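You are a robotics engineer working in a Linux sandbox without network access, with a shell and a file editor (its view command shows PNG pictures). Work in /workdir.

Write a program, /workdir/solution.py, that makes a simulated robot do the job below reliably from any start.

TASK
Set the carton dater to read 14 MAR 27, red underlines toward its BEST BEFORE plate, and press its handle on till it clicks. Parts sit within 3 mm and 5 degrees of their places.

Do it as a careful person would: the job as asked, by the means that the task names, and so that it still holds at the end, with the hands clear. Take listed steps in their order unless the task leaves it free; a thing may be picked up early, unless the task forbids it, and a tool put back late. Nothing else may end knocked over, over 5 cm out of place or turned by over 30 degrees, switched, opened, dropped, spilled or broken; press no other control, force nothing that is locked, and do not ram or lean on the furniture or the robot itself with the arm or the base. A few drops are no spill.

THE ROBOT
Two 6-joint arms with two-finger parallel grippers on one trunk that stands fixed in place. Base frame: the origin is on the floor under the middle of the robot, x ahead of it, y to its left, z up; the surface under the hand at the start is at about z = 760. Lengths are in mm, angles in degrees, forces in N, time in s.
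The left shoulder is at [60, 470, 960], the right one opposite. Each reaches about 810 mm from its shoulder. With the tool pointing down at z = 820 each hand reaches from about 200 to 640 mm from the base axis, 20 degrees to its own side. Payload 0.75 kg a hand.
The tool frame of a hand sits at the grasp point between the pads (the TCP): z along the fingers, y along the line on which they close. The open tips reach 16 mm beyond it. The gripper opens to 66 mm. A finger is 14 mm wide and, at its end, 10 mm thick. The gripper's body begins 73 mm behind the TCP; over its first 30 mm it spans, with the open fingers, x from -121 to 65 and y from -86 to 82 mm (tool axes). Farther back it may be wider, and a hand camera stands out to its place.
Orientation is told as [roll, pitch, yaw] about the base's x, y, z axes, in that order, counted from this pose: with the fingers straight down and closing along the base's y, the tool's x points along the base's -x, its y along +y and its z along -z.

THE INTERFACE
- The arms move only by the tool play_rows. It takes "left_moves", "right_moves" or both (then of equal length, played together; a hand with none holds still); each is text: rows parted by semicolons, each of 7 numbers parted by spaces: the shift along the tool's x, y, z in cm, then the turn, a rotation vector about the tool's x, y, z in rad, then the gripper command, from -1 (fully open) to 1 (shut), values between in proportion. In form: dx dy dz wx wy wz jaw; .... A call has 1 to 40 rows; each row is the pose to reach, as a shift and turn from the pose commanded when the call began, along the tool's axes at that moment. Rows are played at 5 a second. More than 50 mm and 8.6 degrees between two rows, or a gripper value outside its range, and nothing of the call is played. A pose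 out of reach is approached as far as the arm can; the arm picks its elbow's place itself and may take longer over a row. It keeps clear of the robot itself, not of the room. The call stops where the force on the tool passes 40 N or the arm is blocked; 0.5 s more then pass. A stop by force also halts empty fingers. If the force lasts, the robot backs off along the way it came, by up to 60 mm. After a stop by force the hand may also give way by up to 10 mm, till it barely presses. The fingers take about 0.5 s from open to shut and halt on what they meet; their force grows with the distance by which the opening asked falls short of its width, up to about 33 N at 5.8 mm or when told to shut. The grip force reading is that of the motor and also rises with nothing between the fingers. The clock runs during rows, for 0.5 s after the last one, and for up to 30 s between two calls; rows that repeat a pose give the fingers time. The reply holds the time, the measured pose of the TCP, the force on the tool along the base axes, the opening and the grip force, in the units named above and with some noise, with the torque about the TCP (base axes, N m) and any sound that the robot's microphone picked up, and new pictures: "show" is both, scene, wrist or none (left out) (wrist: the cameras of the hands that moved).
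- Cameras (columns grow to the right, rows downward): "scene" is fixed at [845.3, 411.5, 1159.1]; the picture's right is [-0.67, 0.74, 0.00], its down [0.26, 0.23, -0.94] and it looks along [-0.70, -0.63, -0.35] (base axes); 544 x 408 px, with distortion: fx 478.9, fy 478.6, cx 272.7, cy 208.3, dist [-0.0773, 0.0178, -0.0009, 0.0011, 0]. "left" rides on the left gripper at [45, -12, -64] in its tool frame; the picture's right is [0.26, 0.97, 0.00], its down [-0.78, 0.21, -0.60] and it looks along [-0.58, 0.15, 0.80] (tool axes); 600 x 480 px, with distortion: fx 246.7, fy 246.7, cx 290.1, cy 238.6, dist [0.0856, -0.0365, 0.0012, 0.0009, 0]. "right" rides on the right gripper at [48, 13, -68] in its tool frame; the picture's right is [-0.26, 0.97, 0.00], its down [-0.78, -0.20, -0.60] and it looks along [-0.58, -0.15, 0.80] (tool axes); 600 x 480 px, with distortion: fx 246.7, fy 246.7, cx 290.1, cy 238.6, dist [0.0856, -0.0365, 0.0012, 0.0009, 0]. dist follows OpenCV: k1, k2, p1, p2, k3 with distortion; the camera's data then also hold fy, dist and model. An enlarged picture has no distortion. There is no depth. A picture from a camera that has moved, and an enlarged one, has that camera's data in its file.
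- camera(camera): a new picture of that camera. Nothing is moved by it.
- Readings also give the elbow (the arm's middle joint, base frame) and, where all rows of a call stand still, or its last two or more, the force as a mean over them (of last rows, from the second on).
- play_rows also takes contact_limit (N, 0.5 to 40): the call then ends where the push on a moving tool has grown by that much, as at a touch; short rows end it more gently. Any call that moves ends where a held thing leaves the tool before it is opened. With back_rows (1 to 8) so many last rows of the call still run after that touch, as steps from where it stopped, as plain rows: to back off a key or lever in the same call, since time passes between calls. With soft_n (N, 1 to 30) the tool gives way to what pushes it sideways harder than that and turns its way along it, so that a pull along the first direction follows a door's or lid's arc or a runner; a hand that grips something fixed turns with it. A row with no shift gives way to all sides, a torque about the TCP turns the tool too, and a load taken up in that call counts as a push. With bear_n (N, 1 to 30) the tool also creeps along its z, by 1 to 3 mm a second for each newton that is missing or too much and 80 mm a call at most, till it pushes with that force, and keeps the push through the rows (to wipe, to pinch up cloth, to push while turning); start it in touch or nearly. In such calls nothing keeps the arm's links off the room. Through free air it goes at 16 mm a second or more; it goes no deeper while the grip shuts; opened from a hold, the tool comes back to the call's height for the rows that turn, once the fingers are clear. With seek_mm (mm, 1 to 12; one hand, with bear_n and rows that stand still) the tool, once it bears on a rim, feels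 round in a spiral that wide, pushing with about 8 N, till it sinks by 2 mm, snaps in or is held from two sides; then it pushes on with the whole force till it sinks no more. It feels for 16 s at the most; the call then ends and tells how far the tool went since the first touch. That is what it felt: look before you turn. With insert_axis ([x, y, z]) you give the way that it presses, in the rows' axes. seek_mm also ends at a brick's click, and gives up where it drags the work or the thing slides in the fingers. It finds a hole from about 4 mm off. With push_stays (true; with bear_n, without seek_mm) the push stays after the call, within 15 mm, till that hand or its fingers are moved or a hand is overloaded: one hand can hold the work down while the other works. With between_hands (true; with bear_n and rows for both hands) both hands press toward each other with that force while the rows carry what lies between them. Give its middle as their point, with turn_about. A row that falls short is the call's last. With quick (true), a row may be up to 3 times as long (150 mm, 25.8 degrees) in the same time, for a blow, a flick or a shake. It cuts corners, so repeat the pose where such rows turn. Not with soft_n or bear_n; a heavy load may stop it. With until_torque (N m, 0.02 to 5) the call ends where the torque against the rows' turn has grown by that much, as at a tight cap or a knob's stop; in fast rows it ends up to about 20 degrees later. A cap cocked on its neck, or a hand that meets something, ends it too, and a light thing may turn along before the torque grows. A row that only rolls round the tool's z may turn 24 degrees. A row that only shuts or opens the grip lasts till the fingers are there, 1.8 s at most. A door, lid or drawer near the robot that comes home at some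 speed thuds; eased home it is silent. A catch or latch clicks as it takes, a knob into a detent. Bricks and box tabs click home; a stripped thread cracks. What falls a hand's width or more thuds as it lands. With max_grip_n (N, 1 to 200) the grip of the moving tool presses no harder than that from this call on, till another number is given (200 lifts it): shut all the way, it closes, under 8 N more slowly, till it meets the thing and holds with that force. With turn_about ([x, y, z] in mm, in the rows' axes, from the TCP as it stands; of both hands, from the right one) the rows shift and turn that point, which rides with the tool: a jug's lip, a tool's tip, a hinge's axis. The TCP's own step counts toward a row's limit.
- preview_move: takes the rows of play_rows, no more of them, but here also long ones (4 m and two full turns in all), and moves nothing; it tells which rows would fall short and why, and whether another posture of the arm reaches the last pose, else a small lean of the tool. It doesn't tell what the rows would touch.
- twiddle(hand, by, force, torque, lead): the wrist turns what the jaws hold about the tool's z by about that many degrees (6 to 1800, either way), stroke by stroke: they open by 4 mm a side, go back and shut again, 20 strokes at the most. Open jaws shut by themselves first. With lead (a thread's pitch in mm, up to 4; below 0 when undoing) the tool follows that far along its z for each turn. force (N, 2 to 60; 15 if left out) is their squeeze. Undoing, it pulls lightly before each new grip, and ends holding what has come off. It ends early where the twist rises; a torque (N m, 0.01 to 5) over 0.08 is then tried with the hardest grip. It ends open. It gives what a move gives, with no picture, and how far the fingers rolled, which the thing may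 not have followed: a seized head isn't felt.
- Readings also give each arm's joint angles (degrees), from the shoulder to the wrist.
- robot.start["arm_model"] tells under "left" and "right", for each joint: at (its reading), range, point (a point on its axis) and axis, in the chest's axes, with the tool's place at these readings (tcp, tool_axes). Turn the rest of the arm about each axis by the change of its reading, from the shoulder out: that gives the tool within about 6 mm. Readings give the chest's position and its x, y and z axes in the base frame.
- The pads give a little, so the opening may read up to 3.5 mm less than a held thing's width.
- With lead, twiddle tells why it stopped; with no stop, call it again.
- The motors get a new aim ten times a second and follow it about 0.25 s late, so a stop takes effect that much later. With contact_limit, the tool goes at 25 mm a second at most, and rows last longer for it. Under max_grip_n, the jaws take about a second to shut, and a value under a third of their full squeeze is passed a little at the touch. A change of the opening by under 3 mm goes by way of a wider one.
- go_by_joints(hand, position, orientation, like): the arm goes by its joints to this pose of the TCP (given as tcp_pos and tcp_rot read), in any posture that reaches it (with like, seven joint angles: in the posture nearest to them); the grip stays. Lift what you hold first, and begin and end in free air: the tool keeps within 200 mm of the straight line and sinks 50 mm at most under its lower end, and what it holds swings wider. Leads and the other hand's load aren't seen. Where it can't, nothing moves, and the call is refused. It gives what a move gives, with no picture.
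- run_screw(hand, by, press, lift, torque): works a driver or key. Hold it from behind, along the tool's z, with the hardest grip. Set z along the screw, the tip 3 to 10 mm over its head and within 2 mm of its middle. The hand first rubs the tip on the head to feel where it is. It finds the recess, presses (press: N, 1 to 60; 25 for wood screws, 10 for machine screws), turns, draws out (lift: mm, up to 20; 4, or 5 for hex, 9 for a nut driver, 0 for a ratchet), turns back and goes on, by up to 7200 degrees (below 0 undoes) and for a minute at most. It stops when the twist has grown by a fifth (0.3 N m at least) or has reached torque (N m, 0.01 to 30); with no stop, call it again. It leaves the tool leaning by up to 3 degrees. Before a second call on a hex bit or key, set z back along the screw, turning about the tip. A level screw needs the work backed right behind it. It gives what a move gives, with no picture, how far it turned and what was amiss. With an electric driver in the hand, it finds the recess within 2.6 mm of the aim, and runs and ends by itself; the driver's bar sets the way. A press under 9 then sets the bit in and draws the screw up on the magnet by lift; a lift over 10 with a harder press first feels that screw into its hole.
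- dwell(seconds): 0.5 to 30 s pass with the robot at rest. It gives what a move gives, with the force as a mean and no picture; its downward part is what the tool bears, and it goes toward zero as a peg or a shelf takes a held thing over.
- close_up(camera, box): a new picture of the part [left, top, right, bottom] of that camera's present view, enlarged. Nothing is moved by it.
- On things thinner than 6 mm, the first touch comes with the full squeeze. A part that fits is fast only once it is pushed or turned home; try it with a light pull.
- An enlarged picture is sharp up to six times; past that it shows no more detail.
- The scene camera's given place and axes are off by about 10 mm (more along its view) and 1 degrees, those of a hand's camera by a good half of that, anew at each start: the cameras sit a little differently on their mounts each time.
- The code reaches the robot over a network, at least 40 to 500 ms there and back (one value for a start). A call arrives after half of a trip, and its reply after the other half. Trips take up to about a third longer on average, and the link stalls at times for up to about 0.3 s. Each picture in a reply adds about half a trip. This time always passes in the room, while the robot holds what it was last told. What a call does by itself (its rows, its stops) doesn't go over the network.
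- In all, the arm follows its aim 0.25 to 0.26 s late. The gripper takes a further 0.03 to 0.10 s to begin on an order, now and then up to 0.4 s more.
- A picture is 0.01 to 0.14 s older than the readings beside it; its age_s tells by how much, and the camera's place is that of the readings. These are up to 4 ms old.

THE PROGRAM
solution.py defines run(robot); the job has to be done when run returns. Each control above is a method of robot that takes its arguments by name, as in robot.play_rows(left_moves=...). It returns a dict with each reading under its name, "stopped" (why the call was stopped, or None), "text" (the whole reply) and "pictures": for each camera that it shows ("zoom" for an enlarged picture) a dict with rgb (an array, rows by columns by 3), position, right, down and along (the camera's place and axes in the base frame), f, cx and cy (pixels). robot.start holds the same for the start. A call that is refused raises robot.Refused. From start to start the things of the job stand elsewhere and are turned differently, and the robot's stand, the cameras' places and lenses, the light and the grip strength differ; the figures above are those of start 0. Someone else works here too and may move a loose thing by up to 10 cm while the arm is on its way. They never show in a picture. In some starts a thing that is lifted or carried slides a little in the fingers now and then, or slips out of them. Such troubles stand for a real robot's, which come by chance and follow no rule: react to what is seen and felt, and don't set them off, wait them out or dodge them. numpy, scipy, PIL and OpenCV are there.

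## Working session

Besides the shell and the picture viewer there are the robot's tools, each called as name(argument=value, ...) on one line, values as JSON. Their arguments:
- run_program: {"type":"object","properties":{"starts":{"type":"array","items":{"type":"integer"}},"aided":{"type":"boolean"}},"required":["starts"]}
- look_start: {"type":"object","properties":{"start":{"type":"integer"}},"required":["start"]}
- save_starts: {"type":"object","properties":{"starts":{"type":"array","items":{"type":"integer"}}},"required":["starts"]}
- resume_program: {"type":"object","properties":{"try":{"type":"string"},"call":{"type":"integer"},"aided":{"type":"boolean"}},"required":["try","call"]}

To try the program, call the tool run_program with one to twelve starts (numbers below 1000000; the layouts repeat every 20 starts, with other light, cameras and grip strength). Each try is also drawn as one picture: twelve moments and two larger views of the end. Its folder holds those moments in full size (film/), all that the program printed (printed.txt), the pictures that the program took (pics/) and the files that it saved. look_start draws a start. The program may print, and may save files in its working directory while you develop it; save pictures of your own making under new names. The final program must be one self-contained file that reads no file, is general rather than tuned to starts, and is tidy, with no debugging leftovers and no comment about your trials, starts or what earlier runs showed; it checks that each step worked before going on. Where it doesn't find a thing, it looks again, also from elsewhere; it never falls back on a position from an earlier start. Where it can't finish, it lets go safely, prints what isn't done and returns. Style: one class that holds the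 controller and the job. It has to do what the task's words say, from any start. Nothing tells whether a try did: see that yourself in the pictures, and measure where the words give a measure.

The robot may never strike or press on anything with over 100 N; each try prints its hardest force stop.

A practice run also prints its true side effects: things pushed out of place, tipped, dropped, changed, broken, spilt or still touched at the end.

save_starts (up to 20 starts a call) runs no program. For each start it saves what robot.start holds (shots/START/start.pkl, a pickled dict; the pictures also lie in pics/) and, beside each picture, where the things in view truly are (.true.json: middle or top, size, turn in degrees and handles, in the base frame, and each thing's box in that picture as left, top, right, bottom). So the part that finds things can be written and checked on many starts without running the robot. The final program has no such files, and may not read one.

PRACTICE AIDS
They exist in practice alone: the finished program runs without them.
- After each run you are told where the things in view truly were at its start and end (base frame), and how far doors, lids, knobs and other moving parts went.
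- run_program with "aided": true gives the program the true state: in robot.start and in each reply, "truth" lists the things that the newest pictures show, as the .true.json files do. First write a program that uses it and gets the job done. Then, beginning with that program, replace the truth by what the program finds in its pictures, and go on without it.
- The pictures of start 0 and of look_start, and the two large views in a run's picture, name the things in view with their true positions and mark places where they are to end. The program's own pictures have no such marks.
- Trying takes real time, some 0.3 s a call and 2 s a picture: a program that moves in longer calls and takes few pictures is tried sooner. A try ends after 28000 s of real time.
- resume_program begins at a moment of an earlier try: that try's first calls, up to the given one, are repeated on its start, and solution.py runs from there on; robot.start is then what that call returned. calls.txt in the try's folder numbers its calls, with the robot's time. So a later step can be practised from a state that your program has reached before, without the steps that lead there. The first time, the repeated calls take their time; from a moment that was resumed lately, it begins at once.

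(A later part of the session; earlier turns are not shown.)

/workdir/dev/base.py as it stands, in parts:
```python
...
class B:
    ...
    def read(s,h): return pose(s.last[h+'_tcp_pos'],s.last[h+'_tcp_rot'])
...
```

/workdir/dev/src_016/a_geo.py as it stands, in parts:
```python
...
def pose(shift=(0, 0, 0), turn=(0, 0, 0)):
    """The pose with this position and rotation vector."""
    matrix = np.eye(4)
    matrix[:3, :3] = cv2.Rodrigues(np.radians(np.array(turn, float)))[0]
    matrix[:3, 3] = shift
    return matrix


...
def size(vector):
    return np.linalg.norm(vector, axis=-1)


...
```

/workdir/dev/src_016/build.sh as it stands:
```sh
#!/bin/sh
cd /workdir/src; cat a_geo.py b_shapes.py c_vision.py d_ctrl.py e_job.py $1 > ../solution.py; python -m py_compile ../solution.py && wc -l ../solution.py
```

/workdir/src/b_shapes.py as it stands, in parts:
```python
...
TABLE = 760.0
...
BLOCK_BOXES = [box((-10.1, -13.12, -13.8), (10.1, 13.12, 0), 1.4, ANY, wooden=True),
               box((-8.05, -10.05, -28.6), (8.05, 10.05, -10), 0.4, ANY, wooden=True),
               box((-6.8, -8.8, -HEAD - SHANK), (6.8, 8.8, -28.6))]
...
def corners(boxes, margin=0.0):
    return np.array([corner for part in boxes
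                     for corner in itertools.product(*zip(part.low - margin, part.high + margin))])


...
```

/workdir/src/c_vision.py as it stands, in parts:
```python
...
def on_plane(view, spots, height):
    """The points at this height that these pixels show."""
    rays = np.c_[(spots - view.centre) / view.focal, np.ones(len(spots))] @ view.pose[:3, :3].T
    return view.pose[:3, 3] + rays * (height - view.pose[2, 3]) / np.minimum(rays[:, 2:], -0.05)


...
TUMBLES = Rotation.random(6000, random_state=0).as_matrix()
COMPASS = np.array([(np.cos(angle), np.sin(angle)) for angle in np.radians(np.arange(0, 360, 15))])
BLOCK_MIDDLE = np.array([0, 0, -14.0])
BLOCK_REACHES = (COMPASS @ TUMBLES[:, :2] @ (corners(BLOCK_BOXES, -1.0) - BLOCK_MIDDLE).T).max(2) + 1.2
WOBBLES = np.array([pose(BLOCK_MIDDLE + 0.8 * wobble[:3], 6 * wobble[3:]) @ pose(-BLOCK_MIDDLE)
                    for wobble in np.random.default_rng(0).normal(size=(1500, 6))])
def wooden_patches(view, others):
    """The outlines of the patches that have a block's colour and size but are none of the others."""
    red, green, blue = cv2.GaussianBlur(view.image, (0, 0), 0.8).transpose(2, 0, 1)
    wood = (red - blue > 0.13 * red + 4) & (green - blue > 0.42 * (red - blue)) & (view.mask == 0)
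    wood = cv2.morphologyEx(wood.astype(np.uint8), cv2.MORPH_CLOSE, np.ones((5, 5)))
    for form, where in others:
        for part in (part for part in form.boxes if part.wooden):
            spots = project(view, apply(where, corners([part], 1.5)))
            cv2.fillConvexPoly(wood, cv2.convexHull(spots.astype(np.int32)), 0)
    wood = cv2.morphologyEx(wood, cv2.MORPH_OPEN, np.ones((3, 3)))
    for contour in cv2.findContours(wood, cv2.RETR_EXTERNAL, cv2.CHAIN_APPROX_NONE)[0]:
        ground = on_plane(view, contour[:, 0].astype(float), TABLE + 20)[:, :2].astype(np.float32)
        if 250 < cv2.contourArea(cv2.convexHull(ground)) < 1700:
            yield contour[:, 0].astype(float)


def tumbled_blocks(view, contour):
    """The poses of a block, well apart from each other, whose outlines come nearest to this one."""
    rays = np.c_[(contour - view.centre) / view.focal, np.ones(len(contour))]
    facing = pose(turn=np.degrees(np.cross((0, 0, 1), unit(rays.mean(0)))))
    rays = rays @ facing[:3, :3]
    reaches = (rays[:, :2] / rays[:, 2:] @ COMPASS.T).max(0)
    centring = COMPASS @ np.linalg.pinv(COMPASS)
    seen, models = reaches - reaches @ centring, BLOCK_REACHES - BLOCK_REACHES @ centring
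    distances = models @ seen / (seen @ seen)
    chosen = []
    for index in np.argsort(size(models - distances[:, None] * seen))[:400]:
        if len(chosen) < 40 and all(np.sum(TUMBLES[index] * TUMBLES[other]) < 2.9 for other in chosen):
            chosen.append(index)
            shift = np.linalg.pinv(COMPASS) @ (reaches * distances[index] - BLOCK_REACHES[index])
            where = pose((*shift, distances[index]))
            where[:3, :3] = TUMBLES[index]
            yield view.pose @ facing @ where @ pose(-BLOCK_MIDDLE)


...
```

View /workdir/dev/a.png

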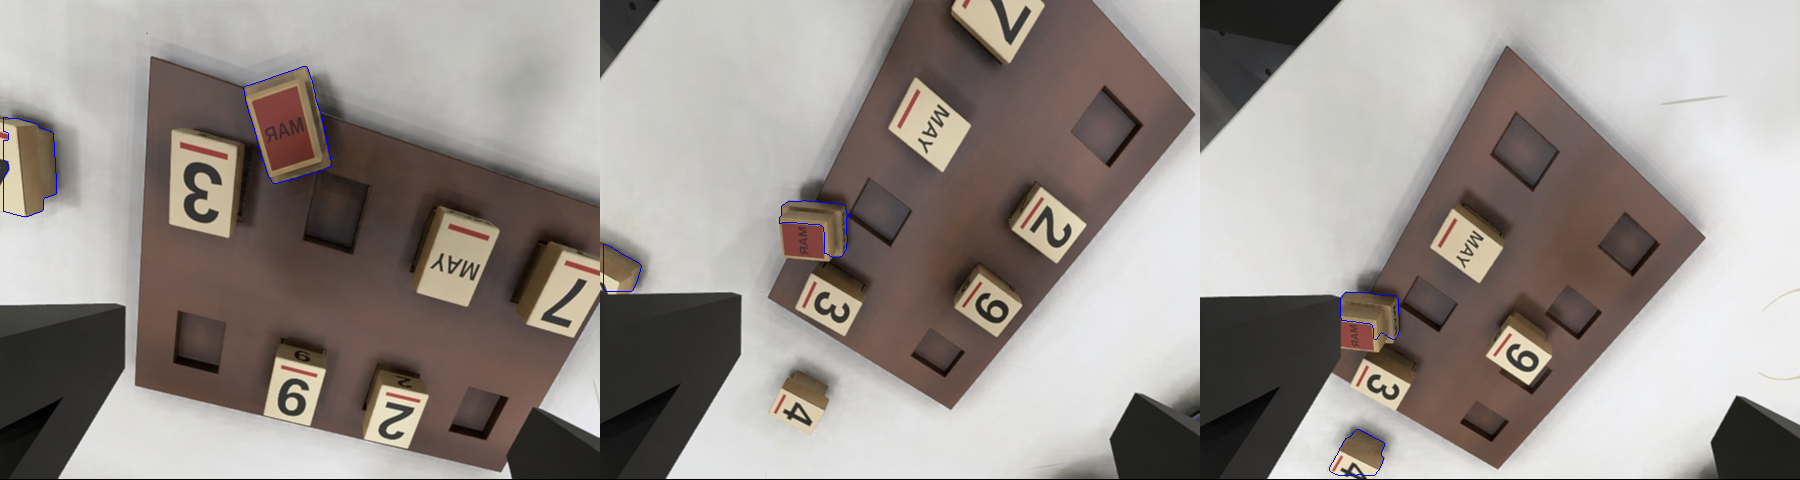

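```bash
cd /workdir/src; python - <<'E'
s=open('c_vision.py').read()
s=s.replace('''BLOCK_REACHES = (COMPASS @ TUMBLES[:, :2] @ (corners(BLOCK_BOXES, -1.0) - BLOCK_MIDDLE).T).max(2) + 1.2
''','')
s=s.replace('''    wood = (red - blue > 0.13 * red + 4) & (green - blue > 0.42 * (red - blue)) & (view.mask == 0)
    wood = cv2.morphologyEx(wood.astype(np.uint8), cv2.MORPH_CLOSE, np.ones((5, 5)))
''','''    wood = (red - blue > 0.13 * red + 4) & (green - blue > 0.42 * (red - blue))
    _, labels, stats, _ = cv2.connectedComponentsWithStats((red > 1.8 * green + 6).astype(np.uint8))
    rubber = stats[labels, cv2.CC_STAT_AREA] < (18 * view.focal / (view.pose[2, 3] - TABLE - 45)) ** 2
    wood = cv2.morphologyEx(((wood | rubber) & (view.mask == 0)).astype(np.uint8), cv2.MORPH_CLOSE, np.ones((5, 5)))
''')
s=s.replace('''    centring = COMPASS @ np.linalg.pinv(COMPASS)
    seen, models = reaches - reaches @ centring, BLOCK_REACHES - BLOCK_REACHES @ centring
''','''    points = TUMBLES @ (corners(BLOCK_BOXES, -1.0) - BLOCK_MIDDLE).T
    nearness = 1 + points[:, 2:] / size(on_plane(view, contour, TABLE + 20).mean(0) - view.pose[:3, 3])
    spans = (COMPASS @ (points[:, :2] / nearness)).max(2) + 1.1
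    centring = COMPASS @ np.linalg.pinv(COMPASS)
    seen, models = reaches - reaches @ centring, spans - spans @ centring
''')
s=s.replace("BLOCK_REACHES[index]","spans[index]")
open('c_vision.py','w').write(s)
E
cd ../dev; python t40.py b b.png
```

```text
39 MAR 12.9s sc 0.88 n 226 low 13.5 [325.89  75.42 789.23] axis [ 0.01  0.   -1.  ] x [-0.76  0.65 -0.01] lean 179
38 MAR 13.4s sc 0.88 n 252 low 13.9 [325.56  75.51 789.56] axis [ 0.01 -0.   -1.  ] x [ 0.76 -0.65  0.01] lean 179
40 MAR 15.6s sc 0.91 n 205 low 12.1 [324.8   74.76 787.83] axis [-0.   -0.01 -1.  ] x [ 0.76 -0.65  0.01] lean 179
57 MAR 6.3s sc 0.86 n 216 low 13.6 [325.76  75.26 789.23] axis [ 0.01 -0.   -1.  ] x [-0.76  0.65 -0.01] lean 180
44 2 25.4s sc 0.92 n 256 low -4.5 [337.89 -54.58 765.53] axis [ 0.35 -0.93  0.13] x [-0.06  0.11  0.99] lean 83
45 2 19.5s sc 0.90 n 233 low 0.3 [336.98 -53.46 770.19] axis [ 0.34 -0.93  0.13] x [ 0.05 -0.12 -0.99] lean 83
46 2 6.8s sc 0.91 n 240 low -3.9 [337.58 -54.55 765.96] axis [ 0.35 -0.93  0.13] x [-0.05  0.12  0.99] lean 83
68 2 6.7s sc 0.81 n 312 low 1.6 [336.46 -55.08 771.65] axis [ 0.35 -0.93  0.1 ] x [ 0.05 -0.09 -0.99] lean 84
62 3 12.9s sc 0.95 n 245 low -1.1 [ 342.64 -178.64  772.02] axis [ 0.99 -0.1   0.02] x [ 0.1   1.   -0.01] lean 89
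63 3 5.6s sc 0.83 n 209 low 1.3 [ 342.07 -179.36  774.77] axis [ 0.99 -0.1  -0.02] x [-0.1  -0.99  0.  ] lean 91
64 3 6.1s sc 0.81 n 202 low -0.0 [ 342.53 -179.52  773.26] axis [ 0.99 -0.11  0.02] x [-0.11 -0.99  0.02] lean 89
58 9 12.3s sc 1.00 n 296 low 13.9 [377.4  133.93 789.5 ] axis [-0.01 -0.    1.  ] x [ 0.32 -0.95 -0.  ] lean 0
```

```bash
cd /workdir; ls; ls src dev; wc -l src/*; cat src/build.sh; cat src/a_geo.py
```

```text
__pycache__
dev
pics
runs
shots
solution.py
src
start0
dev:
a.png
b.png
base.py
cal.py
calib.pkl
geo1.py
geofit.py
glyphs.pkl
kin.py
lib.py
m_left.png
m_right.png
m_scene.png
mont.py
o1.txt
o2.txt
plan.py
plate.pkl
plot.py
reach.py
sh.py
sheet.py
src_016
st.sh
t1.py
t10.py
t11.py
t12.py
t13.py
t14.py
t15.py
t16.py
t17.py
t18.py
t19.py
t2.py
t20.py
t21.py
t22.py
t23.py
t3.py
t30.py
t31.py
t32.py
t33.py
t34.py
t35.py
t36.py
t4.py
t40.py
t41.py
t42.py
t43.py
t44.py
t5.py
t6.py
t7.py
t8.py
t9.py
tops.pkl
tri.py
vis.py

src:
a_geo.py
b_shapes.py
build.sh
c_vision.py
d_ctrl.py
e_job.py
e_test.py
t_drop.py
t_fine.py
t_fric.py
z_debug.py
  122 src/a_geo.py
  183 src/b_shapes.py
    2 src/build.sh
  278 src/c_vision.py
  482 src/d_ctrl.py
  256 src/e_job.py
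   58 src/e_test.py
   44 src/t_drop.py
   53 src/t_fine.py
   24 src/t_fric.py
   93 src/z_debug.py
 1595 total
#!/bin/sh
cd /workdir/src; cat a_geo.py b_shapes.py c_vision.py d_ctrl.py e_job.py $1 > ../solution.py; python -m py_compile ../solution.py && wc -l ../solution.py
"""Sets the carton dater to 14 MAR 27 and presses its handle on.

Each hand's camera and joint readings are first calibrated on the type case and the frame. Every
part is then measured from close by, fitting its edges in an enlarged picture, before it is taken
and before it is put in. A part that the hand at the frame cannot reach is passed over by way of a
free place on the table. Lengths are in mm, angles in degrees, poses are 4 x 4 matrices.
"""
import contextlib
import itertools
from types import SimpleNamespace

import cv2
import numpy as np
from scipy.optimize import least_squares
from scipy.spatial.transform import Rotation

# ---------------------------------------------------------------------------------- geometry


def pose(shift=(0, 0, 0), turn=(0, 0, 0)):
    """The pose with this position and rotation vector."""
    matrix = np.eye(4)
    matrix[:3, :3] = cv2.Rodrigues(np.radians(np.array(turn, float)))[0]
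    matrix[:3, 3] = shift
    return matrix


def flat(x, y, z, yaw=0.0):
    return pose((x, y, z), (0, 0, yaw))


def inv(matrix):
    result = np.eye(4)
    result[:3, :3] = matrix[:3, :3].T
    result[:3, 3] = -matrix[:3, :3].T @ matrix[:3, 3]
    return result


def apply(matrix, points):
    return np.asarray(points, float) @ matrix[:3, :3].T + matrix[:3, 3]


def twist(matrix):
    """Position and rotation vector of a pose, as six numbers."""
    return np.r_[matrix[:3, 3], Rotation.from_matrix(matrix[:3, :3]).as_rotvec(degrees=True)]


def raised(matrix, height):
    return pose((0, 0, height)) @ matrix


def heading(matrix):
    return np.degrees(np.arctan2(matrix[1, 0], matrix[0, 0]))


def lean(matrix):
    """The angle between a pose's z axis and the vertical."""
    return np.degrees(np.arccos(np.clip(matrix[2, 2], -1, 1)))


def levelled(matrix):
    return flat(*matrix[:3, 3], heading(matrix))


def size(vector):
    return np.linalg.norm(vector, axis=-1)


def unit(vector):
    return vector / (size(vector)[..., None] + 1e-12)


def offsets(x=(0, 1), y=(0, 1), z=(0, 1), turn=(0, 1), axis=(0, 0, 1)):
    """A grid of poses; shifts and the turn about the axis are given as (reach either way, step)."""
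    axes = [np.arange(-reach, reach + step / 2, step) for reach, step in (x, y, z, turn)]
    grid = np.array(list(itertools.product(*axes)))
    poses = np.tile(np.eye(4), (len(grid), 1, 1))
    poses[:, :3, :3] = Rotation.from_rotvec(grid[:, 3:] * axis, degrees=True).as_matrix()
    poses[:, :3, 3] = grid[:, :3]
    return poses


# -------------------------------------------------------------------------------------- arms

HANDS = ("left", "right")
SIDE = {"left": 1, "right": -1}
SHOULDER = {hand: np.array([60.0, 470.0 * SIDE[hand], 960.0]) for hand in HANDS}
UPPER_ARM, ELBOW_SET, FOREARM, WRIST = 305.85, 11.227, 300.0, 199.75
DOWN = pose(turn=(0, 180, 0))
TIPS = pose((3.7, 0, 16))  # the middle between the fingertips, in the tool's frame
FRICTION = np.array([0.17, 1.2, 0.4, 0.18, 0.25, 0.2])  # degrees by which a joint trails


def forward(hand, joints):
    """The tool's pose at these joint angles."""
    waist, shoulder, elbow, roll, pitch, spin = joints
    return (pose(SHOULDER[hand], (0, 0, waist)) @ pose(turn=(0, shoulder + ELBOW_SET, 0))
            @ pose((0, 0, UPPER_ARM), (0, elbow - ELBOW_SET, 0)) @ pose((0, 0, FOREARM), (0, 0, roll))
            @ pose(turn=(0, pitch, 0)) @ pose((0, 0, WRIST), (0, 0, spin)))


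def backward(hand, tool):
    """The joint angles for this pose of the tool; beyond reach the arm is straight."""
    wrist = tool[:3, 3] - WRIST * tool[:3, 2] - SHOULDER[hand]
    span = size(wrist)
    inner = np.arccos(np.clip((UPPER_ARM**2 + span**2 - FOREARM**2) / (2 * UPPER_ARM * span), -1, 1))
    bend = np.arccos(np.clip((span**2 - UPPER_ARM**2 - FOREARM**2) / (2 * UPPER_ARM * FOREARM), -1, 1))
    waist = np.degrees(np.arctan2(wrist[1], wrist[0]))
    shoulder = np.degrees(np.arctan2(size(wrist[:2]), wrist[2]) - inner) - ELBOW_SET
    elbow = np.degrees(bend) + ELBOW_SET
    rest = inv(flat(0, 0, 0, waist) @ pose(turn=(0, shoulder + elbow, 0))) @ tool
    wrist_angles = np.arctan2([rest[1, 2], size(rest[:2, 2]), rest[2, 1]],
                              [rest[0, 2], rest[2, 2], -rest[2, 0]])
    return np.r_[waist, shoulder, elbow, np.degrees(wrist_angles)]


def read_pose(reply, hand):
    tool = pose(reply[hand + "_tcp_pos"])
    tool[:3, :3] = Rotation.from_euler("xyz", reply[hand + "_tcp_rot"], degrees=True).as_matrix()
    return tool @ DOWN
```

```bash
cd /workdir; cat src/d_ctrl.py
```

```text
# --------------------------------------------------------------------------------------- job

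OPENING = 38.0
CLEAR_HEIGHT = TABLE + 85  # whatever travels stays above this
FINEST = np.array([0.05, 0, 0, 0.12, 0.12, 0.35])  # smaller turns of the joints are not tried
SHOULDER_ONLY = np.arange(6) == 1
RELAY = 10.0  # the cost of putting a part down and taking it again
STILL = (8, 8, 4, 0.3, 0.3, 8)  # spread of the pose of a part that stands level
IN_HAND = np.array([(4, 0.7, 4), (0.7, 8, 0.7)])  # the pads leave a part free to slide and to pivot only
RING = np.array([flat(0, 0, 0, yaw)[:3, 0] for yaw in range(0, 360, 45)])
NEARBY = offsets((7, 1), (7, 1), (9, 4.5), (6, 3))
CLOSE_BY = offsets((3, 0.6), (3, 0.6), (2, 2), (1.5, 1.5))
SLID = offsets((9, 1), z=(9, 1), turn=(24, 3), axis=(0, 1, 0))


def grasp(depth, yaw, tilt, shift=0):
    """The fingertips in a part's frame; shift and tilt go toward the camera's side of the hand."""
    return flat(0, 0, -depth, yaw) @ DOWN @ pose((shift, 0, 0), (0, -tilt, 0))


def grips(name):
    """The ways of holding a part, each with what speaks against it."""
    if name == "handle":
        return [(grasp(14, yaw, tilt, 10), 0) for yaw in (0, 180) for tilt in (0, 15, 30, -15)]
    return [(grasp(depth, yaw, tilt), (depth < 10) + 4 * (yaw % 180 > 0))
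            for depth in (10, 7) for yaw in (0, 90, 180, 270) for tilt in (0, 15, 30, -15)]


def breadth(name, grip):
    """How wide a part is between the fingers."""
    held = SHAPES[name].boxes[0]
    return abs(grip[:3, 1]) @ (held.high - held.low)


def hand_points(width):
    """Points on the fingers and on the gripper's body, in the frame of the tips."""
    fingers = [(x, side * (width / 2 + out * (1.5 + 0.4 * up)), -up)
               for up in (0, 4, 9, 16, 26, 38, 52) for side in (-1, 1) for out in (0, 1)
               for x in (-5 - 0.32 * up, 0, 5 + 0.22 * up)]
    body = [(x, y, z) for x in np.linspace(-125, 64, 8) for y in np.linspace(-86, 82, 7) for z in (-89, -119)]
    return np.array(fingers + body)


class Dater:
    """Controls both arms and does the job. A step that goes wrong raises RuntimeError."""

    def __init__(self, robot):
        self.robot = robot
        self.reply = robot.start
        self.things = {}  # the poses of the loose parts that are known
        self.traces = {}  # where the parts that are lost were last
        self.fitted = []
        self.clicked = False
        self.sightings = []
        self.taken_spots = []
        self.brink = None  # the table is known to reach this near to the robot
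        self.arms = [self.new_arm(hand) for hand in HANDS]

    def new_arm(self, hand):
        picture = self.reply["pictures"][hand]
        given = inv(read_pose(self.reply, hand)) @ self.camera_pose(picture)
        camera = pose((47.5, -12.6 * SIDE[hand], -68))
        camera[:3, :3] = given[:3, :3]
        return SimpleNamespace(
            hand=hand, command=None, width=66.0, trail=np.array([FRICTION, FRICTION]), offsets=np.zeros(6),
            given=given, camera=inv(TIPS) @ camera, mount=np.zeros(3), balance=np.ones(3),
            lens=(picture["f"], np.array([picture["cx"], picture["cy"]])), holds=None, hold=None,
            nearness=0.0, catches=0)

    def call(self, control, **arguments):
        """Uses one of the robot's controls, and listens for the handle's catch."""
        try:
            reply = getattr(self.robot, control)(**arguments)
        except self.robot.Refused as refusal:
            raise RuntimeError(f"{control} was refused: {refusal}") from None
        if any(arm.holds == "handle" for arm in self.arms):
            self.clicked |= any(sound in str(reply.get("heard")) for sound in ("snap", "click"))
        return reply

    # ------------------------------------------------------------------------------ moving

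    def joints(self, arm):
        return backward(arm.hand, read_pose(self.reply, arm.hand))

    def tips_at(self, arm, joints):
        return forward(arm.hand, joints + arm.offsets) @ TIPS

    def tips(self, arm):
        return self.tips_at(arm, self.joints(arm))

    def solve(self, arm, tips):
        return backward(arm.hand, tips @ inv(TIPS)) - arm.offsets

    def strain(self, arm, tips):
        """How awkward a pose is for an arm: 0 if it is easy, 100 or more if it is out of reach."""
        _, shoulder, elbow, roll, pitch, spin = self.solve(arm, tips)
        beyond = elbow < 31 or elbow > 160 or shoulder > 66 or abs(roll) > 85 or not 12 < pitch < 120
        return (100 * (beyond or abs(spin) > 168) + (max(0, 62 - elbow) / 10) ** 2
                + (max(0, abs(spin) - 145) / 20) ** 2 + (max(0, 35 - pitch) / 15) ** 2)

    def aim(self, arm, joints, ways=np.zeros(6)):
        """The command that brings the soft joints here when they come by these ways (-1, 0 or 1)."""
        spread = size((forward(arm.hand, joints)[:3, 3] - SHOULDER[arm.hand])[:2])
        sag = np.array([0, -spread / 310, -0.35, 0, 0, 0])
        falling, rising = arm.trail
        return joints + sag + np.where(ways > 0, rising, np.where(ways < 0, -falling, (rising - falling) / 2))

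    def anchor(self, arm, joints):
        """Goes by joints, which makes the commanded pose known again."""
        command = self.aim(arm, joints)
        tool = forward(arm.hand, command)
        angles = Rotation.from_matrix((tool @ DOWN)[:3, :3]).as_euler("xyz", degrees=True)
        self.reply = self.call("go_by_joints", hand=arm.hand, position=tool[:3, 3].tolist(),
                               orientation=angles.tolist(), like=list(self.reply[arm.hand + "_joint angles"]))
        arm.command = command

    def play(self, arm, commands):
        """Plays joint commands as rows, with further rows where a step would be too long."""
        rows, last = [], arm.command
        for command in commands:
            step = twist(inv(forward(arm.hand, last)) @ forward(arm.hand, command))
            count = 1 + int(max(size(step[:3]) / 46, size(step[3:]) / 8.2))
            rows += [last + (command - last) * (index + 1) / count for index in range(count)]
            last = command
        jaw = 1 - arm.width / 33
        while rows:
            count = 1
            while count < min(40, len(rows)) and abs(rows[count] - arm.command).sum() < 170:
                count += 1
            origin = inv(forward(arm.hand, arm.command))
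            steps = [twist(origin @ forward(arm.hand, row)) for row in rows[:count]]
            text = "; ".join(" ".join(f"{value:.5f}" for value in (*step[:3] / 10, *np.radians(step[3:]), jaw))
                             for step in steps)
            self.reply = self.call("play_rows", **{arm.hand + "_moves": text}, show="none")
            arm.command, rows = rows[count - 1], rows[count:]
            if self.reply["stopped"]:
                arm.command = self.joints(arm)
                raise RuntimeError(f"the {arm.hand} arm was {self.reply['stopped']}")

    def learn(self, arm, aimed, ways):
        """Learns the friction from how far the joints have stayed short in free air."""
        short = (aimed - self.joints(arm)) * ways
        arm.trail += 0.6 * np.clip(short, -FRICTION, FRICTION) * [ways < 0, ways > 0]
        arm.trail = np.clip(arm.trail, -0.2 * FRICTION, 3 * FRICTION)

    def follow(self, arm, path, free=True):
        """Leads the joints along a path against their friction."""
        steps = np.diff([self.joints(arm)] + path, axis=0)
        steps[-1] = steps[-3:].sum(0)
        ways = np.sign(steps) * (abs(steps) > 0.01)
        commands = [self.aim(arm, joints, way) for joints, way in zip(path, ways)]
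        self.play(arm, commands + commands[-1:] * 2 + [self.aim(arm, path[-1])])
        if free:
            self.learn(arm, path[-1], ways[-1])

    def nudge(self, arm, turn, free=True):
        """Turns some joints a little, and leaves the others to their friction."""
        aimed, ways = self.joints(arm) + turn, np.sign(turn)
        push, rest = (np.where(ways, self.aim(arm, aimed, way), arm.command) for way in (ways, 0 * ways))
        self.play(arm, [push] * 3 + [rest])
        if free:
            self.learn(arm, aimed, ways)

    def line(self, arm, start, goal, step):
        """Joint angles along a straight line of the fingertips, setting off and arriving gently."""
        first, last = self.solve(arm, start), self.solve(arm, goal)
        count = 1 + int(1.5 * max(size(goal[:3, 3] - start[:3, 3]) / step, size(twist(inv(start) @ goal)[3:]) / 7.5,
                                  abs(last - first).max() / 7.5))
        path = []
        for share in np.linspace(0, 1, count + 1)[1:]:
            share = share**2 * (3 - 2 * share)
            between = self.tips_at(arm, first + share * (last - first))
            between[:3, 3] = start[:3, 3] + share * (goal[:3, 3] - start[:3, 3])
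            path.append(self.solve(arm, between))
        return path

    def move(self, arm, goal, step=12.0, free=True):
        self.follow(arm, self.line(arm, self.tips(arm), goal, step), free)

    def lowest(self, arm, tips):
        """The height of the lowest point of a hand and of what it holds."""
        points = hand_points(arm.width)
        if arm.holds:
            points = np.r_[points, apply(arm.hold, corners(SHAPES[arm.holds].boxes))]
        return apply(tips, points)[:, 2].min()

    def travel(self, arm, goal):
        """Goes up, across and down to the goal, once the other arm has made room."""
        other = self.arms[arm is self.arms[0]]
        if self.tips(other)[1, 3] * SIDE[other.hand] < 330:
            self.park(other)
        self.cross(arm, goal)

    def cross(self, arm, goal):
        start = self.tips(arm)
        stops = [start, goal]
        if size(goal[:2, 3] - start[:2, 3]) > 12 or size(twist(inv(start) @ goal)[3:]) > 10:
            stops[1:1] = [raised(end, max(0, CLEAR_HEIGHT - self.lowest(arm, end))) for end in stops]
        path = [joints for begin, end in zip(stops, stops[1:]) if size(twist(inv(begin) @ end)) > 1e-3
                for joints in self.line(arm, begin, end, 20.0 if size(end[:2, 3] - begin[:2, 3]) < 12 else 40.0)]
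        if path:
            self.follow(arm, path)
        if size(self.tips(arm)[:3, 3] - goal[:3, 3]) > 20:
            self.anchor(arm, self.solve(arm, raised(self.tips(arm), 15)))
            raise RuntimeError(f"the {arm.hand} arm did not get where it should")

    def resting(self, arm):
        return flat(340, 380 * SIDE[arm.hand], 960) @ DOWN

    def park(self, arm):
        self.cross(arm, self.resting(arm))

    def miss(self, arm, joints, goal, point):
        """How far a point that rides with the tips is from its goal: x, y, z and yaw."""
        tips = self.tips_at(arm, joints)
        return np.r_[apply(goal, point) - apply(tips, point), twist(goal @ inv(tips))[5]]

    def correction(self, arm, goal, point):
        """The turns of the joints that take that miss away; the elbow is too coarse for this."""
        joints, trials = self.joints(arm), np.diag((1, 1, 0, 0.4, 1, 1))
        miss = self.miss(arm, joints, goal, point)
        slopes = np.array([miss - self.miss(arm, joints + trial, goal, point) for trial in trials]).T
        turn = np.linalg.lstsq(slopes, miss, rcond=None)[0] @ trials
        return turn * (abs(turn) > FINEST)

    def line_up(self, arm, goal, point=(0, 0, 0)):
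        """Brings the hand to where the shoulder alone would lower it onto the goal."""
        for _ in range(8):
            turn = self.correction(arm, goal, point) * ~SHOULDER_ONLY
            if not turn.any():
                return
            self.nudge(arm, turn)

    def lower(self, arm, goal, entry, point=(0, 0, 0), overshoot=0.0):
        """Lowers the hand, most exactly at the height of entry, till it is at the goal or is held up.

        Tells how far above the goal it stays.
        """
        def step(to):
            return self.correction(arm, raised(goal, max(to, -overshoot)), point) * SHOULDER_ONLY

        def height():
            return -self.miss(arm, self.joints(arm), goal, point)[2]

        self.line_up(arm, raised(goal, entry), point)
        self.nudge(arm, step(entry - 5), free=False)
        stalls = 0
        while height() > 1.5 - overshoot / 2 and stalls < 3:
            last = height()
            sideways = self.correction(arm, raised(goal, last), point) * ~SHOULDER_ONLY
            self.nudge(arm, step(last - 4.5 - 1.5 * stalls) + sideways, free=False)
            stalls = stalls + 1 if last - height() < 0.7 else 0
        return height()

    def set_jaws(self, arm, width):
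        if width != arm.width:
            arm.width = width
            self.play(arm, [arm.command] * 3)

    # ----------------------------------------------------------------------------- looking

    def camera_pose(self, picture):
        matrix = pose(picture["position"])
        matrix[:3, :3] = Rotation.from_matrix(np.c_[picture["right"], picture["down"], picture["along"]]).as_matrix()
        return matrix

    def eye(self, arm, tips):
        return tips @ pose(turn=arm.mount) @ arm.camera

    def photograph(self, arm, points=None):
        """Takes the whole picture, or an enlarged one of these points."""
        low, extent = np.zeros(2), np.array([600.0, 480.0])
        if points is not None:
            focal, centre = arm.lens
            seen = apply(inv(self.eye(arm, self.tips(arm))), points)
            spots = np.clip(seen[:, :2] / np.maximum(seen[:, 2:], 1) * focal * 1.03 + centre, 0, extent)
            part = extent * np.clip((np.ptp(spots, axis=0) / extent).max(), 0.18, 1)
            low, extent = np.clip((spots.min(0) + spots.max(0) - part) / 2, 0, extent - part), part
        reply = self.call("close_up", camera=arm.hand, box=[int(value) for value in (*low, *(low + extent))])
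        return reply["pictures"]["zoom"]

    def view_of(self, arm, picture):
        joints = backward(arm.hand, self.camera_pose(picture) @ inv(arm.given))
        tips = self.tips_at(arm, joints)
        view = SimpleNamespace(image=(picture["rgb"] * arm.balance).astype(np.float32), focal=picture["f"],
                               centre=np.array([picture["cx"], picture["cy"]]), pose=self.eye(arm, tips),
                               tips=tips, joints=joints)
        view.mask = finger_mask(view, tips, self.reply[arm.hand + "_grip_width"])
        return view

    def look(self, arm, point, radius):
        return self.view_of(arm, self.photograph(arm, point + radius * RING))

    def look_at(self, arm, points, where, margin):
        """An enlarged view of some points of a part, with a margin around them."""
        points = apply(where, points)
        return self.view_of(arm, self.photograph(arm, np.vstack([points + shift for shift in margin * RING])))

    def vantage(self, arm, point, distance, turn=0.0):
        """A pose from which the camera has a free view of a point, leaning as little as it may."""
        x, y = point[:2] - SHOULDER[arm.hand][:2]
        stand_off = flat(0, 0, 0, turn) @ DOWN @ pose(np.array([0.26, 0, -1]) * distance - arm.camera[:3, 3])
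        choices = [flat(*point, np.degrees(np.arctan2(y, x))) @ pose(turn=(0, -tilt, 0)) @ stand_off
                   for tilt in range(0, 50, 7)]
        choices = [raised(tips, max(0, CLEAR_HEIGHT - self.lowest(arm, tips))) for tips in choices]
        costs = [self.strain(arm, tips) + 0.3 * index for index, tips in enumerate(choices)]
        return choices[np.argmin(costs)] if min(costs) < 50 else None

    def places(self, name):
        return [self.things["frame"] @ seat for seat in SEATS[name]]

    def form(self, name):
        return frame_with(self.fitted) if name == "frame" else SHAPES[name]

    def known(self, but=None):
        """The shapes and poses of the parts that stand about."""
        return [(self.form(name), where) for name, where in self.things.items() if name != but]

    def others(self, name, arm, view):
        """The parts that may hide a part in this view."""
        held = [] if arm.holds in (None, name) else [(SHAPES[arm.holds], view.tips @ arm.hold)]
        return self.known(name) + held

    def track(self, arm, view, name, guess, grid, spread=STILL):
        """Measures a part that is within a grid of offsets from the guess."""
        form, others = self.form(name), self.others(name, arm, view)
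        edges = visible_edges(form, guess, view, others)
        edges = edges[~blind(view, project(view, apply(guess, edges[:, :3])))] if len(edges) else edges
        starts = [guess, *best_offsets(view, guess, edges, grid, 0.7)[:7:3]] if len(edges) > 20 else [guess]
        fits = []
        for start in starts:
            fit = SimpleNamespace(pose=start)
            for reaches in ((2, 1.2), (0.7, 0.4, 0.4)):
                fit = fit_edges(view, fit.pose, visible_edges(form, fit.pose, view, others), reaches, spread, guess)
            fits.append(fit)
        return max(fits, key=lambda fit: fit.count)

    def lose(self, name):
        self.traces[name] = self.things.pop(name)[:3, 3]
        raise RuntimeError(f"part {name} is not where it was expected")

    def observe(self, arm, view, name, grid):
        """Measures a standing part anew, and forgets it if it is gone."""
        fit = self.track(arm, view, name, self.things[name], grid)
        if fit.score < 0.65 or (name in GLYPHS and read_top(view, fit.pose)[0].name != name):
            self.lose(name)
        self.things[name] = levelled(fit.pose)

    def check_hold(self, arm):
        """Measures how the held part sits between the fingers."""
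        view = self.look_at(arm, corners(SHAPES[arm.holds].boxes), self.tips(arm) @ arm.hold, 8)
        spread = np.sqrt(IN_HAND**2 @ arm.hold[:3, :3] ** 2).ravel()
        fit = self.track(arm, view, arm.holds, view.tips @ arm.hold, inv(arm.hold) @ SLID @ arm.hold, spread)
        if fit.score < 0.55:
            raise RuntimeError(f"part {arm.holds} is not seen between the fingers")
        ray = apply(fit.pose, (0, 0, -SHAPES[arm.holds].height)) - view.pose[:3, 3]
        arm.hold = inv(view.tips) @ pose(ray / abs(ray[2]) * arm.nearness) @ fit.pose

    def is_free(self, arm, view, points):
        """Whether the bare table shows at these points, as far as the hand lets them be seen."""
        for form, where in self.others(None, arm, view)[-1:]:
            for part in form.boxes:
                points = points[~behind(part, apply(inv(where), view.pose[:3, 3]), apply(inv(where), points), 3)]
        spots = project(view, points)
        colours = sample(view.image, spots[None])[0][~blind(view, spots)]
        table = np.median(view.image[view.mask == 0], axis=0).mean()
        return np.sum((np.ptp(colours, axis=1) > 0.25 * colours.max(1)) | (colours.max(1) < 0.35 * table)) < 8

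    def scan(self, arm, view):
        """Notes every loose part that this view shows."""
        busy = self.fitted + [other.holds for other in self.arms]
        for name in ("frame", "case", "handle"):
            fit = None if name in busy else find_large(view, name, self.form(name), 0.5, self.others(name, arm, view))
            if fit is not None:
                self.things[name] = levelled(fit.pose)
        for block in find_blocks(view):
            if block.name not in busy:
                self.things[block.name] = levelled(self.track(arm, view, block.name, block.pose, NEARBY).pose)

    def search(self, name):
        """Looks where a part was last, then ever farther from there and from changing sides."""
        trace = self.traces.get(name, np.array([380.0, 0.0, TABLE]))[:2]
        spots = [trace, trace] + sorted((np.array([x, y]) for x in (310, 430) for y in range(-480, 481, 120)),
                                        key=lambda spot: size(spot - trace))
        for spot, turn in zip(spots, itertools.cycle((0, 70, 0, -70))):
            point = np.r_[spot, TABLE + 25]
            for arm in sorted(self.arms, key=lambda arm: (arm.holds is not None, size(point - SHOULDER[arm.hand]))):
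                tips = self.vantage(arm, point, 270, turn)
                if tips is not None:
                    self.travel(arm, tips)
                    self.set_jaws(arm, 0.0 if arm.holds else 66.0)
                    self.scan(arm, self.look(arm, point, 140))
                    break
            if name in self.things:
                return
        raise RuntimeError(f"part {name} was not found")

    # -------------------------------------------------------------------------- calibrating

    def calibrate(self):
        for arm in self.arms:
            self.anchor(arm, self.solve(arm, raised(self.resting(arm), 40)))
        for arm in self.arms:
            pictures = []
            for x, y, z, yaw in ((330, 330, 1020, 0), (440, 240, 1000, -20), (330, 120, 1010, -20)):
                self.travel(arm, flat(x, y * SIDE[arm.hand], z, yaw * SIDE[arm.hand]) @ DOWN)
                pictures.append(self.photograph(arm))
            self.calibrate_camera(arm, pictures)
            for picture, name in itertools.product(pictures, ("frame", "case", "handle")):
                self.sight(arm, self.view_of(arm, picture), name)
        for name in ("frame", "case"):
            if name not in self.things:
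                self.search(name)
        for arm in self.arms[::-1]:
            near, far = sorted(("frame", "case"), key=lambda name: size(self.things[name][:3, 3] - SHOULDER[arm.hand]))
            for name, distance, turn in ((far, 270, 0), (near, 280, 0), (near, 200, 125), (near, 250, 65),
                                         (near, 200, 0), (near, 250, -65), (near, 200, -125)):
                tips = self.vantage(arm, self.things[name][:3, 3], distance, turn)
                if tips is not None:
                    self.travel(arm, tips)
                    if not self.sight(arm, self.look(arm, self.things[name][:3, 3], 115), name):
                        self.sight(arm, self.view_of(arm, self.photograph(arm)), name)
        self.brink = min(apply(where, corners(SHAPES[name].boxes))[:, 0].min() for name, where in self.things.items())
        self.traces = dict.fromkeys(DATE, self.things["case"][:3, 3])
        if "handle" in self.things:
            self.traces["handle"] = self.things.pop("handle")[:3, 3]

    def calibrate_camera(self, arm, pictures):
        """Takes the colour balance from the table and the camera's place from the fingers."""
        colours = np.vstack([picture["rgb"][:200:4, ::4].reshape(-1, 3) for picture in pictures]).astype(float)
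        white = np.median(colours[colours.sum(1) >= np.median(colours.sum(1))], axis=0)
        arm.balance = white.mean() / white
        view = self.view_of(arm, pictures[0])
        brightest = np.max([picture["rgb"] for picture in pictures], axis=0)
        view.image, view.mask, view.pose = 16 * np.sqrt(brightest.astype(np.float32)), 0 * view.mask, arm.camera
        edges = finger_edges(self.reply[arm.hand + "_grip_width"])
        fits = [fit_edges(view, start, edges, (2.5, 1.5, 0.8, 0.6), (9, 9, 9, 0.3, 0.3, 0.3))
                for start in best_offsets(view, np.eye(4), edges, offsets((21, 1.5), (21, 1.5), (24, 2)), 0.9)[:8]]
        arm.camera = pose(-max(fits, key=lambda fit: fit.count).pose[:3, 3]) @ arm.camera

    def sight(self, arm, view, name):
        """Looks for a large part; the frame and the case serve as landmarks for the calibration."""
        fit = find_large(view, name, SHAPES[name], 6.0)
        if fit is None or fit.count < 0.65 * len(fit.edges):
            return False
        if name == "handle":
            self.things[name] = levelled(fit.pose)
            return True
        new = SimpleNamespace(name=name, pose=fit.pose)
        marks = [new] + [sighting.mark for sighting in self.sightings if sighting.mark.name == name]
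        sighting = SimpleNamespace(arm=arm, joints=view.joints, seen=inv(view.pose) @ fit.pose, mark=marks[-1])
        self.sightings.append(sighting)
        self.adjust()
        error = self.disagreement(sighting)
        if size(error[:2]) > 10 + abs(error[2]):  # someone has moved it
            sighting.mark, new.pose = new, fit.pose
            self.adjust()
        return True

    def disagreement(self, sighting):
        seen = self.eye(sighting.arm, self.tips_at(sighting.arm, sighting.joints)) @ sighting.seen
        error = inv(sighting.mark.pose) @ seen
        return twist(error @ flat(0, 0, 0, 180 * (sighting.mark.name == "case" and error[0, 0] < 0)))

    def adjust(self):
        """Fits the joints' offsets and the cameras' turns so that the sightings agree and lie level."""
        marks = list({id(sighting.mark): sighting.mark for sighting in self.sightings}.values())

        def misses(values, tolerance):
            for arm, own in zip(self.arms, values[:18].reshape(2, 9)):
                arm.offsets, arm.mount = own[:6], own[6:]
            for mark, (x, y, yaw) in zip(marks, values[18:].reshape(-1, 3)):
                self.things[mark.name] = mark.pose = flat(x, y, TABLE + SHAPES[mark.name].height, yaw)
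            errors = np.array([self.disagreement(sighting) * 220 / size(sighting.seen[:3, 3])
                               for sighting in self.sightings]) / (1, 1, 1.5, 0.6, 0.5, 0.3)
            errors /= (1 + (size(errors)[:, None] / tolerance) ** 2) ** 0.4
            return np.r_[errors.ravel(), values[:18] / np.tile((2, 2, 2, 5, 5, 5, 0.8, 0.8, 0.8), 2)]

        values = np.concatenate([np.zeros(18)] + [np.r_[mark.pose[:2, 3], heading(mark.pose)] for mark in marks])
        for tolerance in (12.0, 4.0):
            values = least_squares(misses, values, x_scale="jac", max_nfev=12, args=(tolerance,)).x
        misses(values, 4.0)
```

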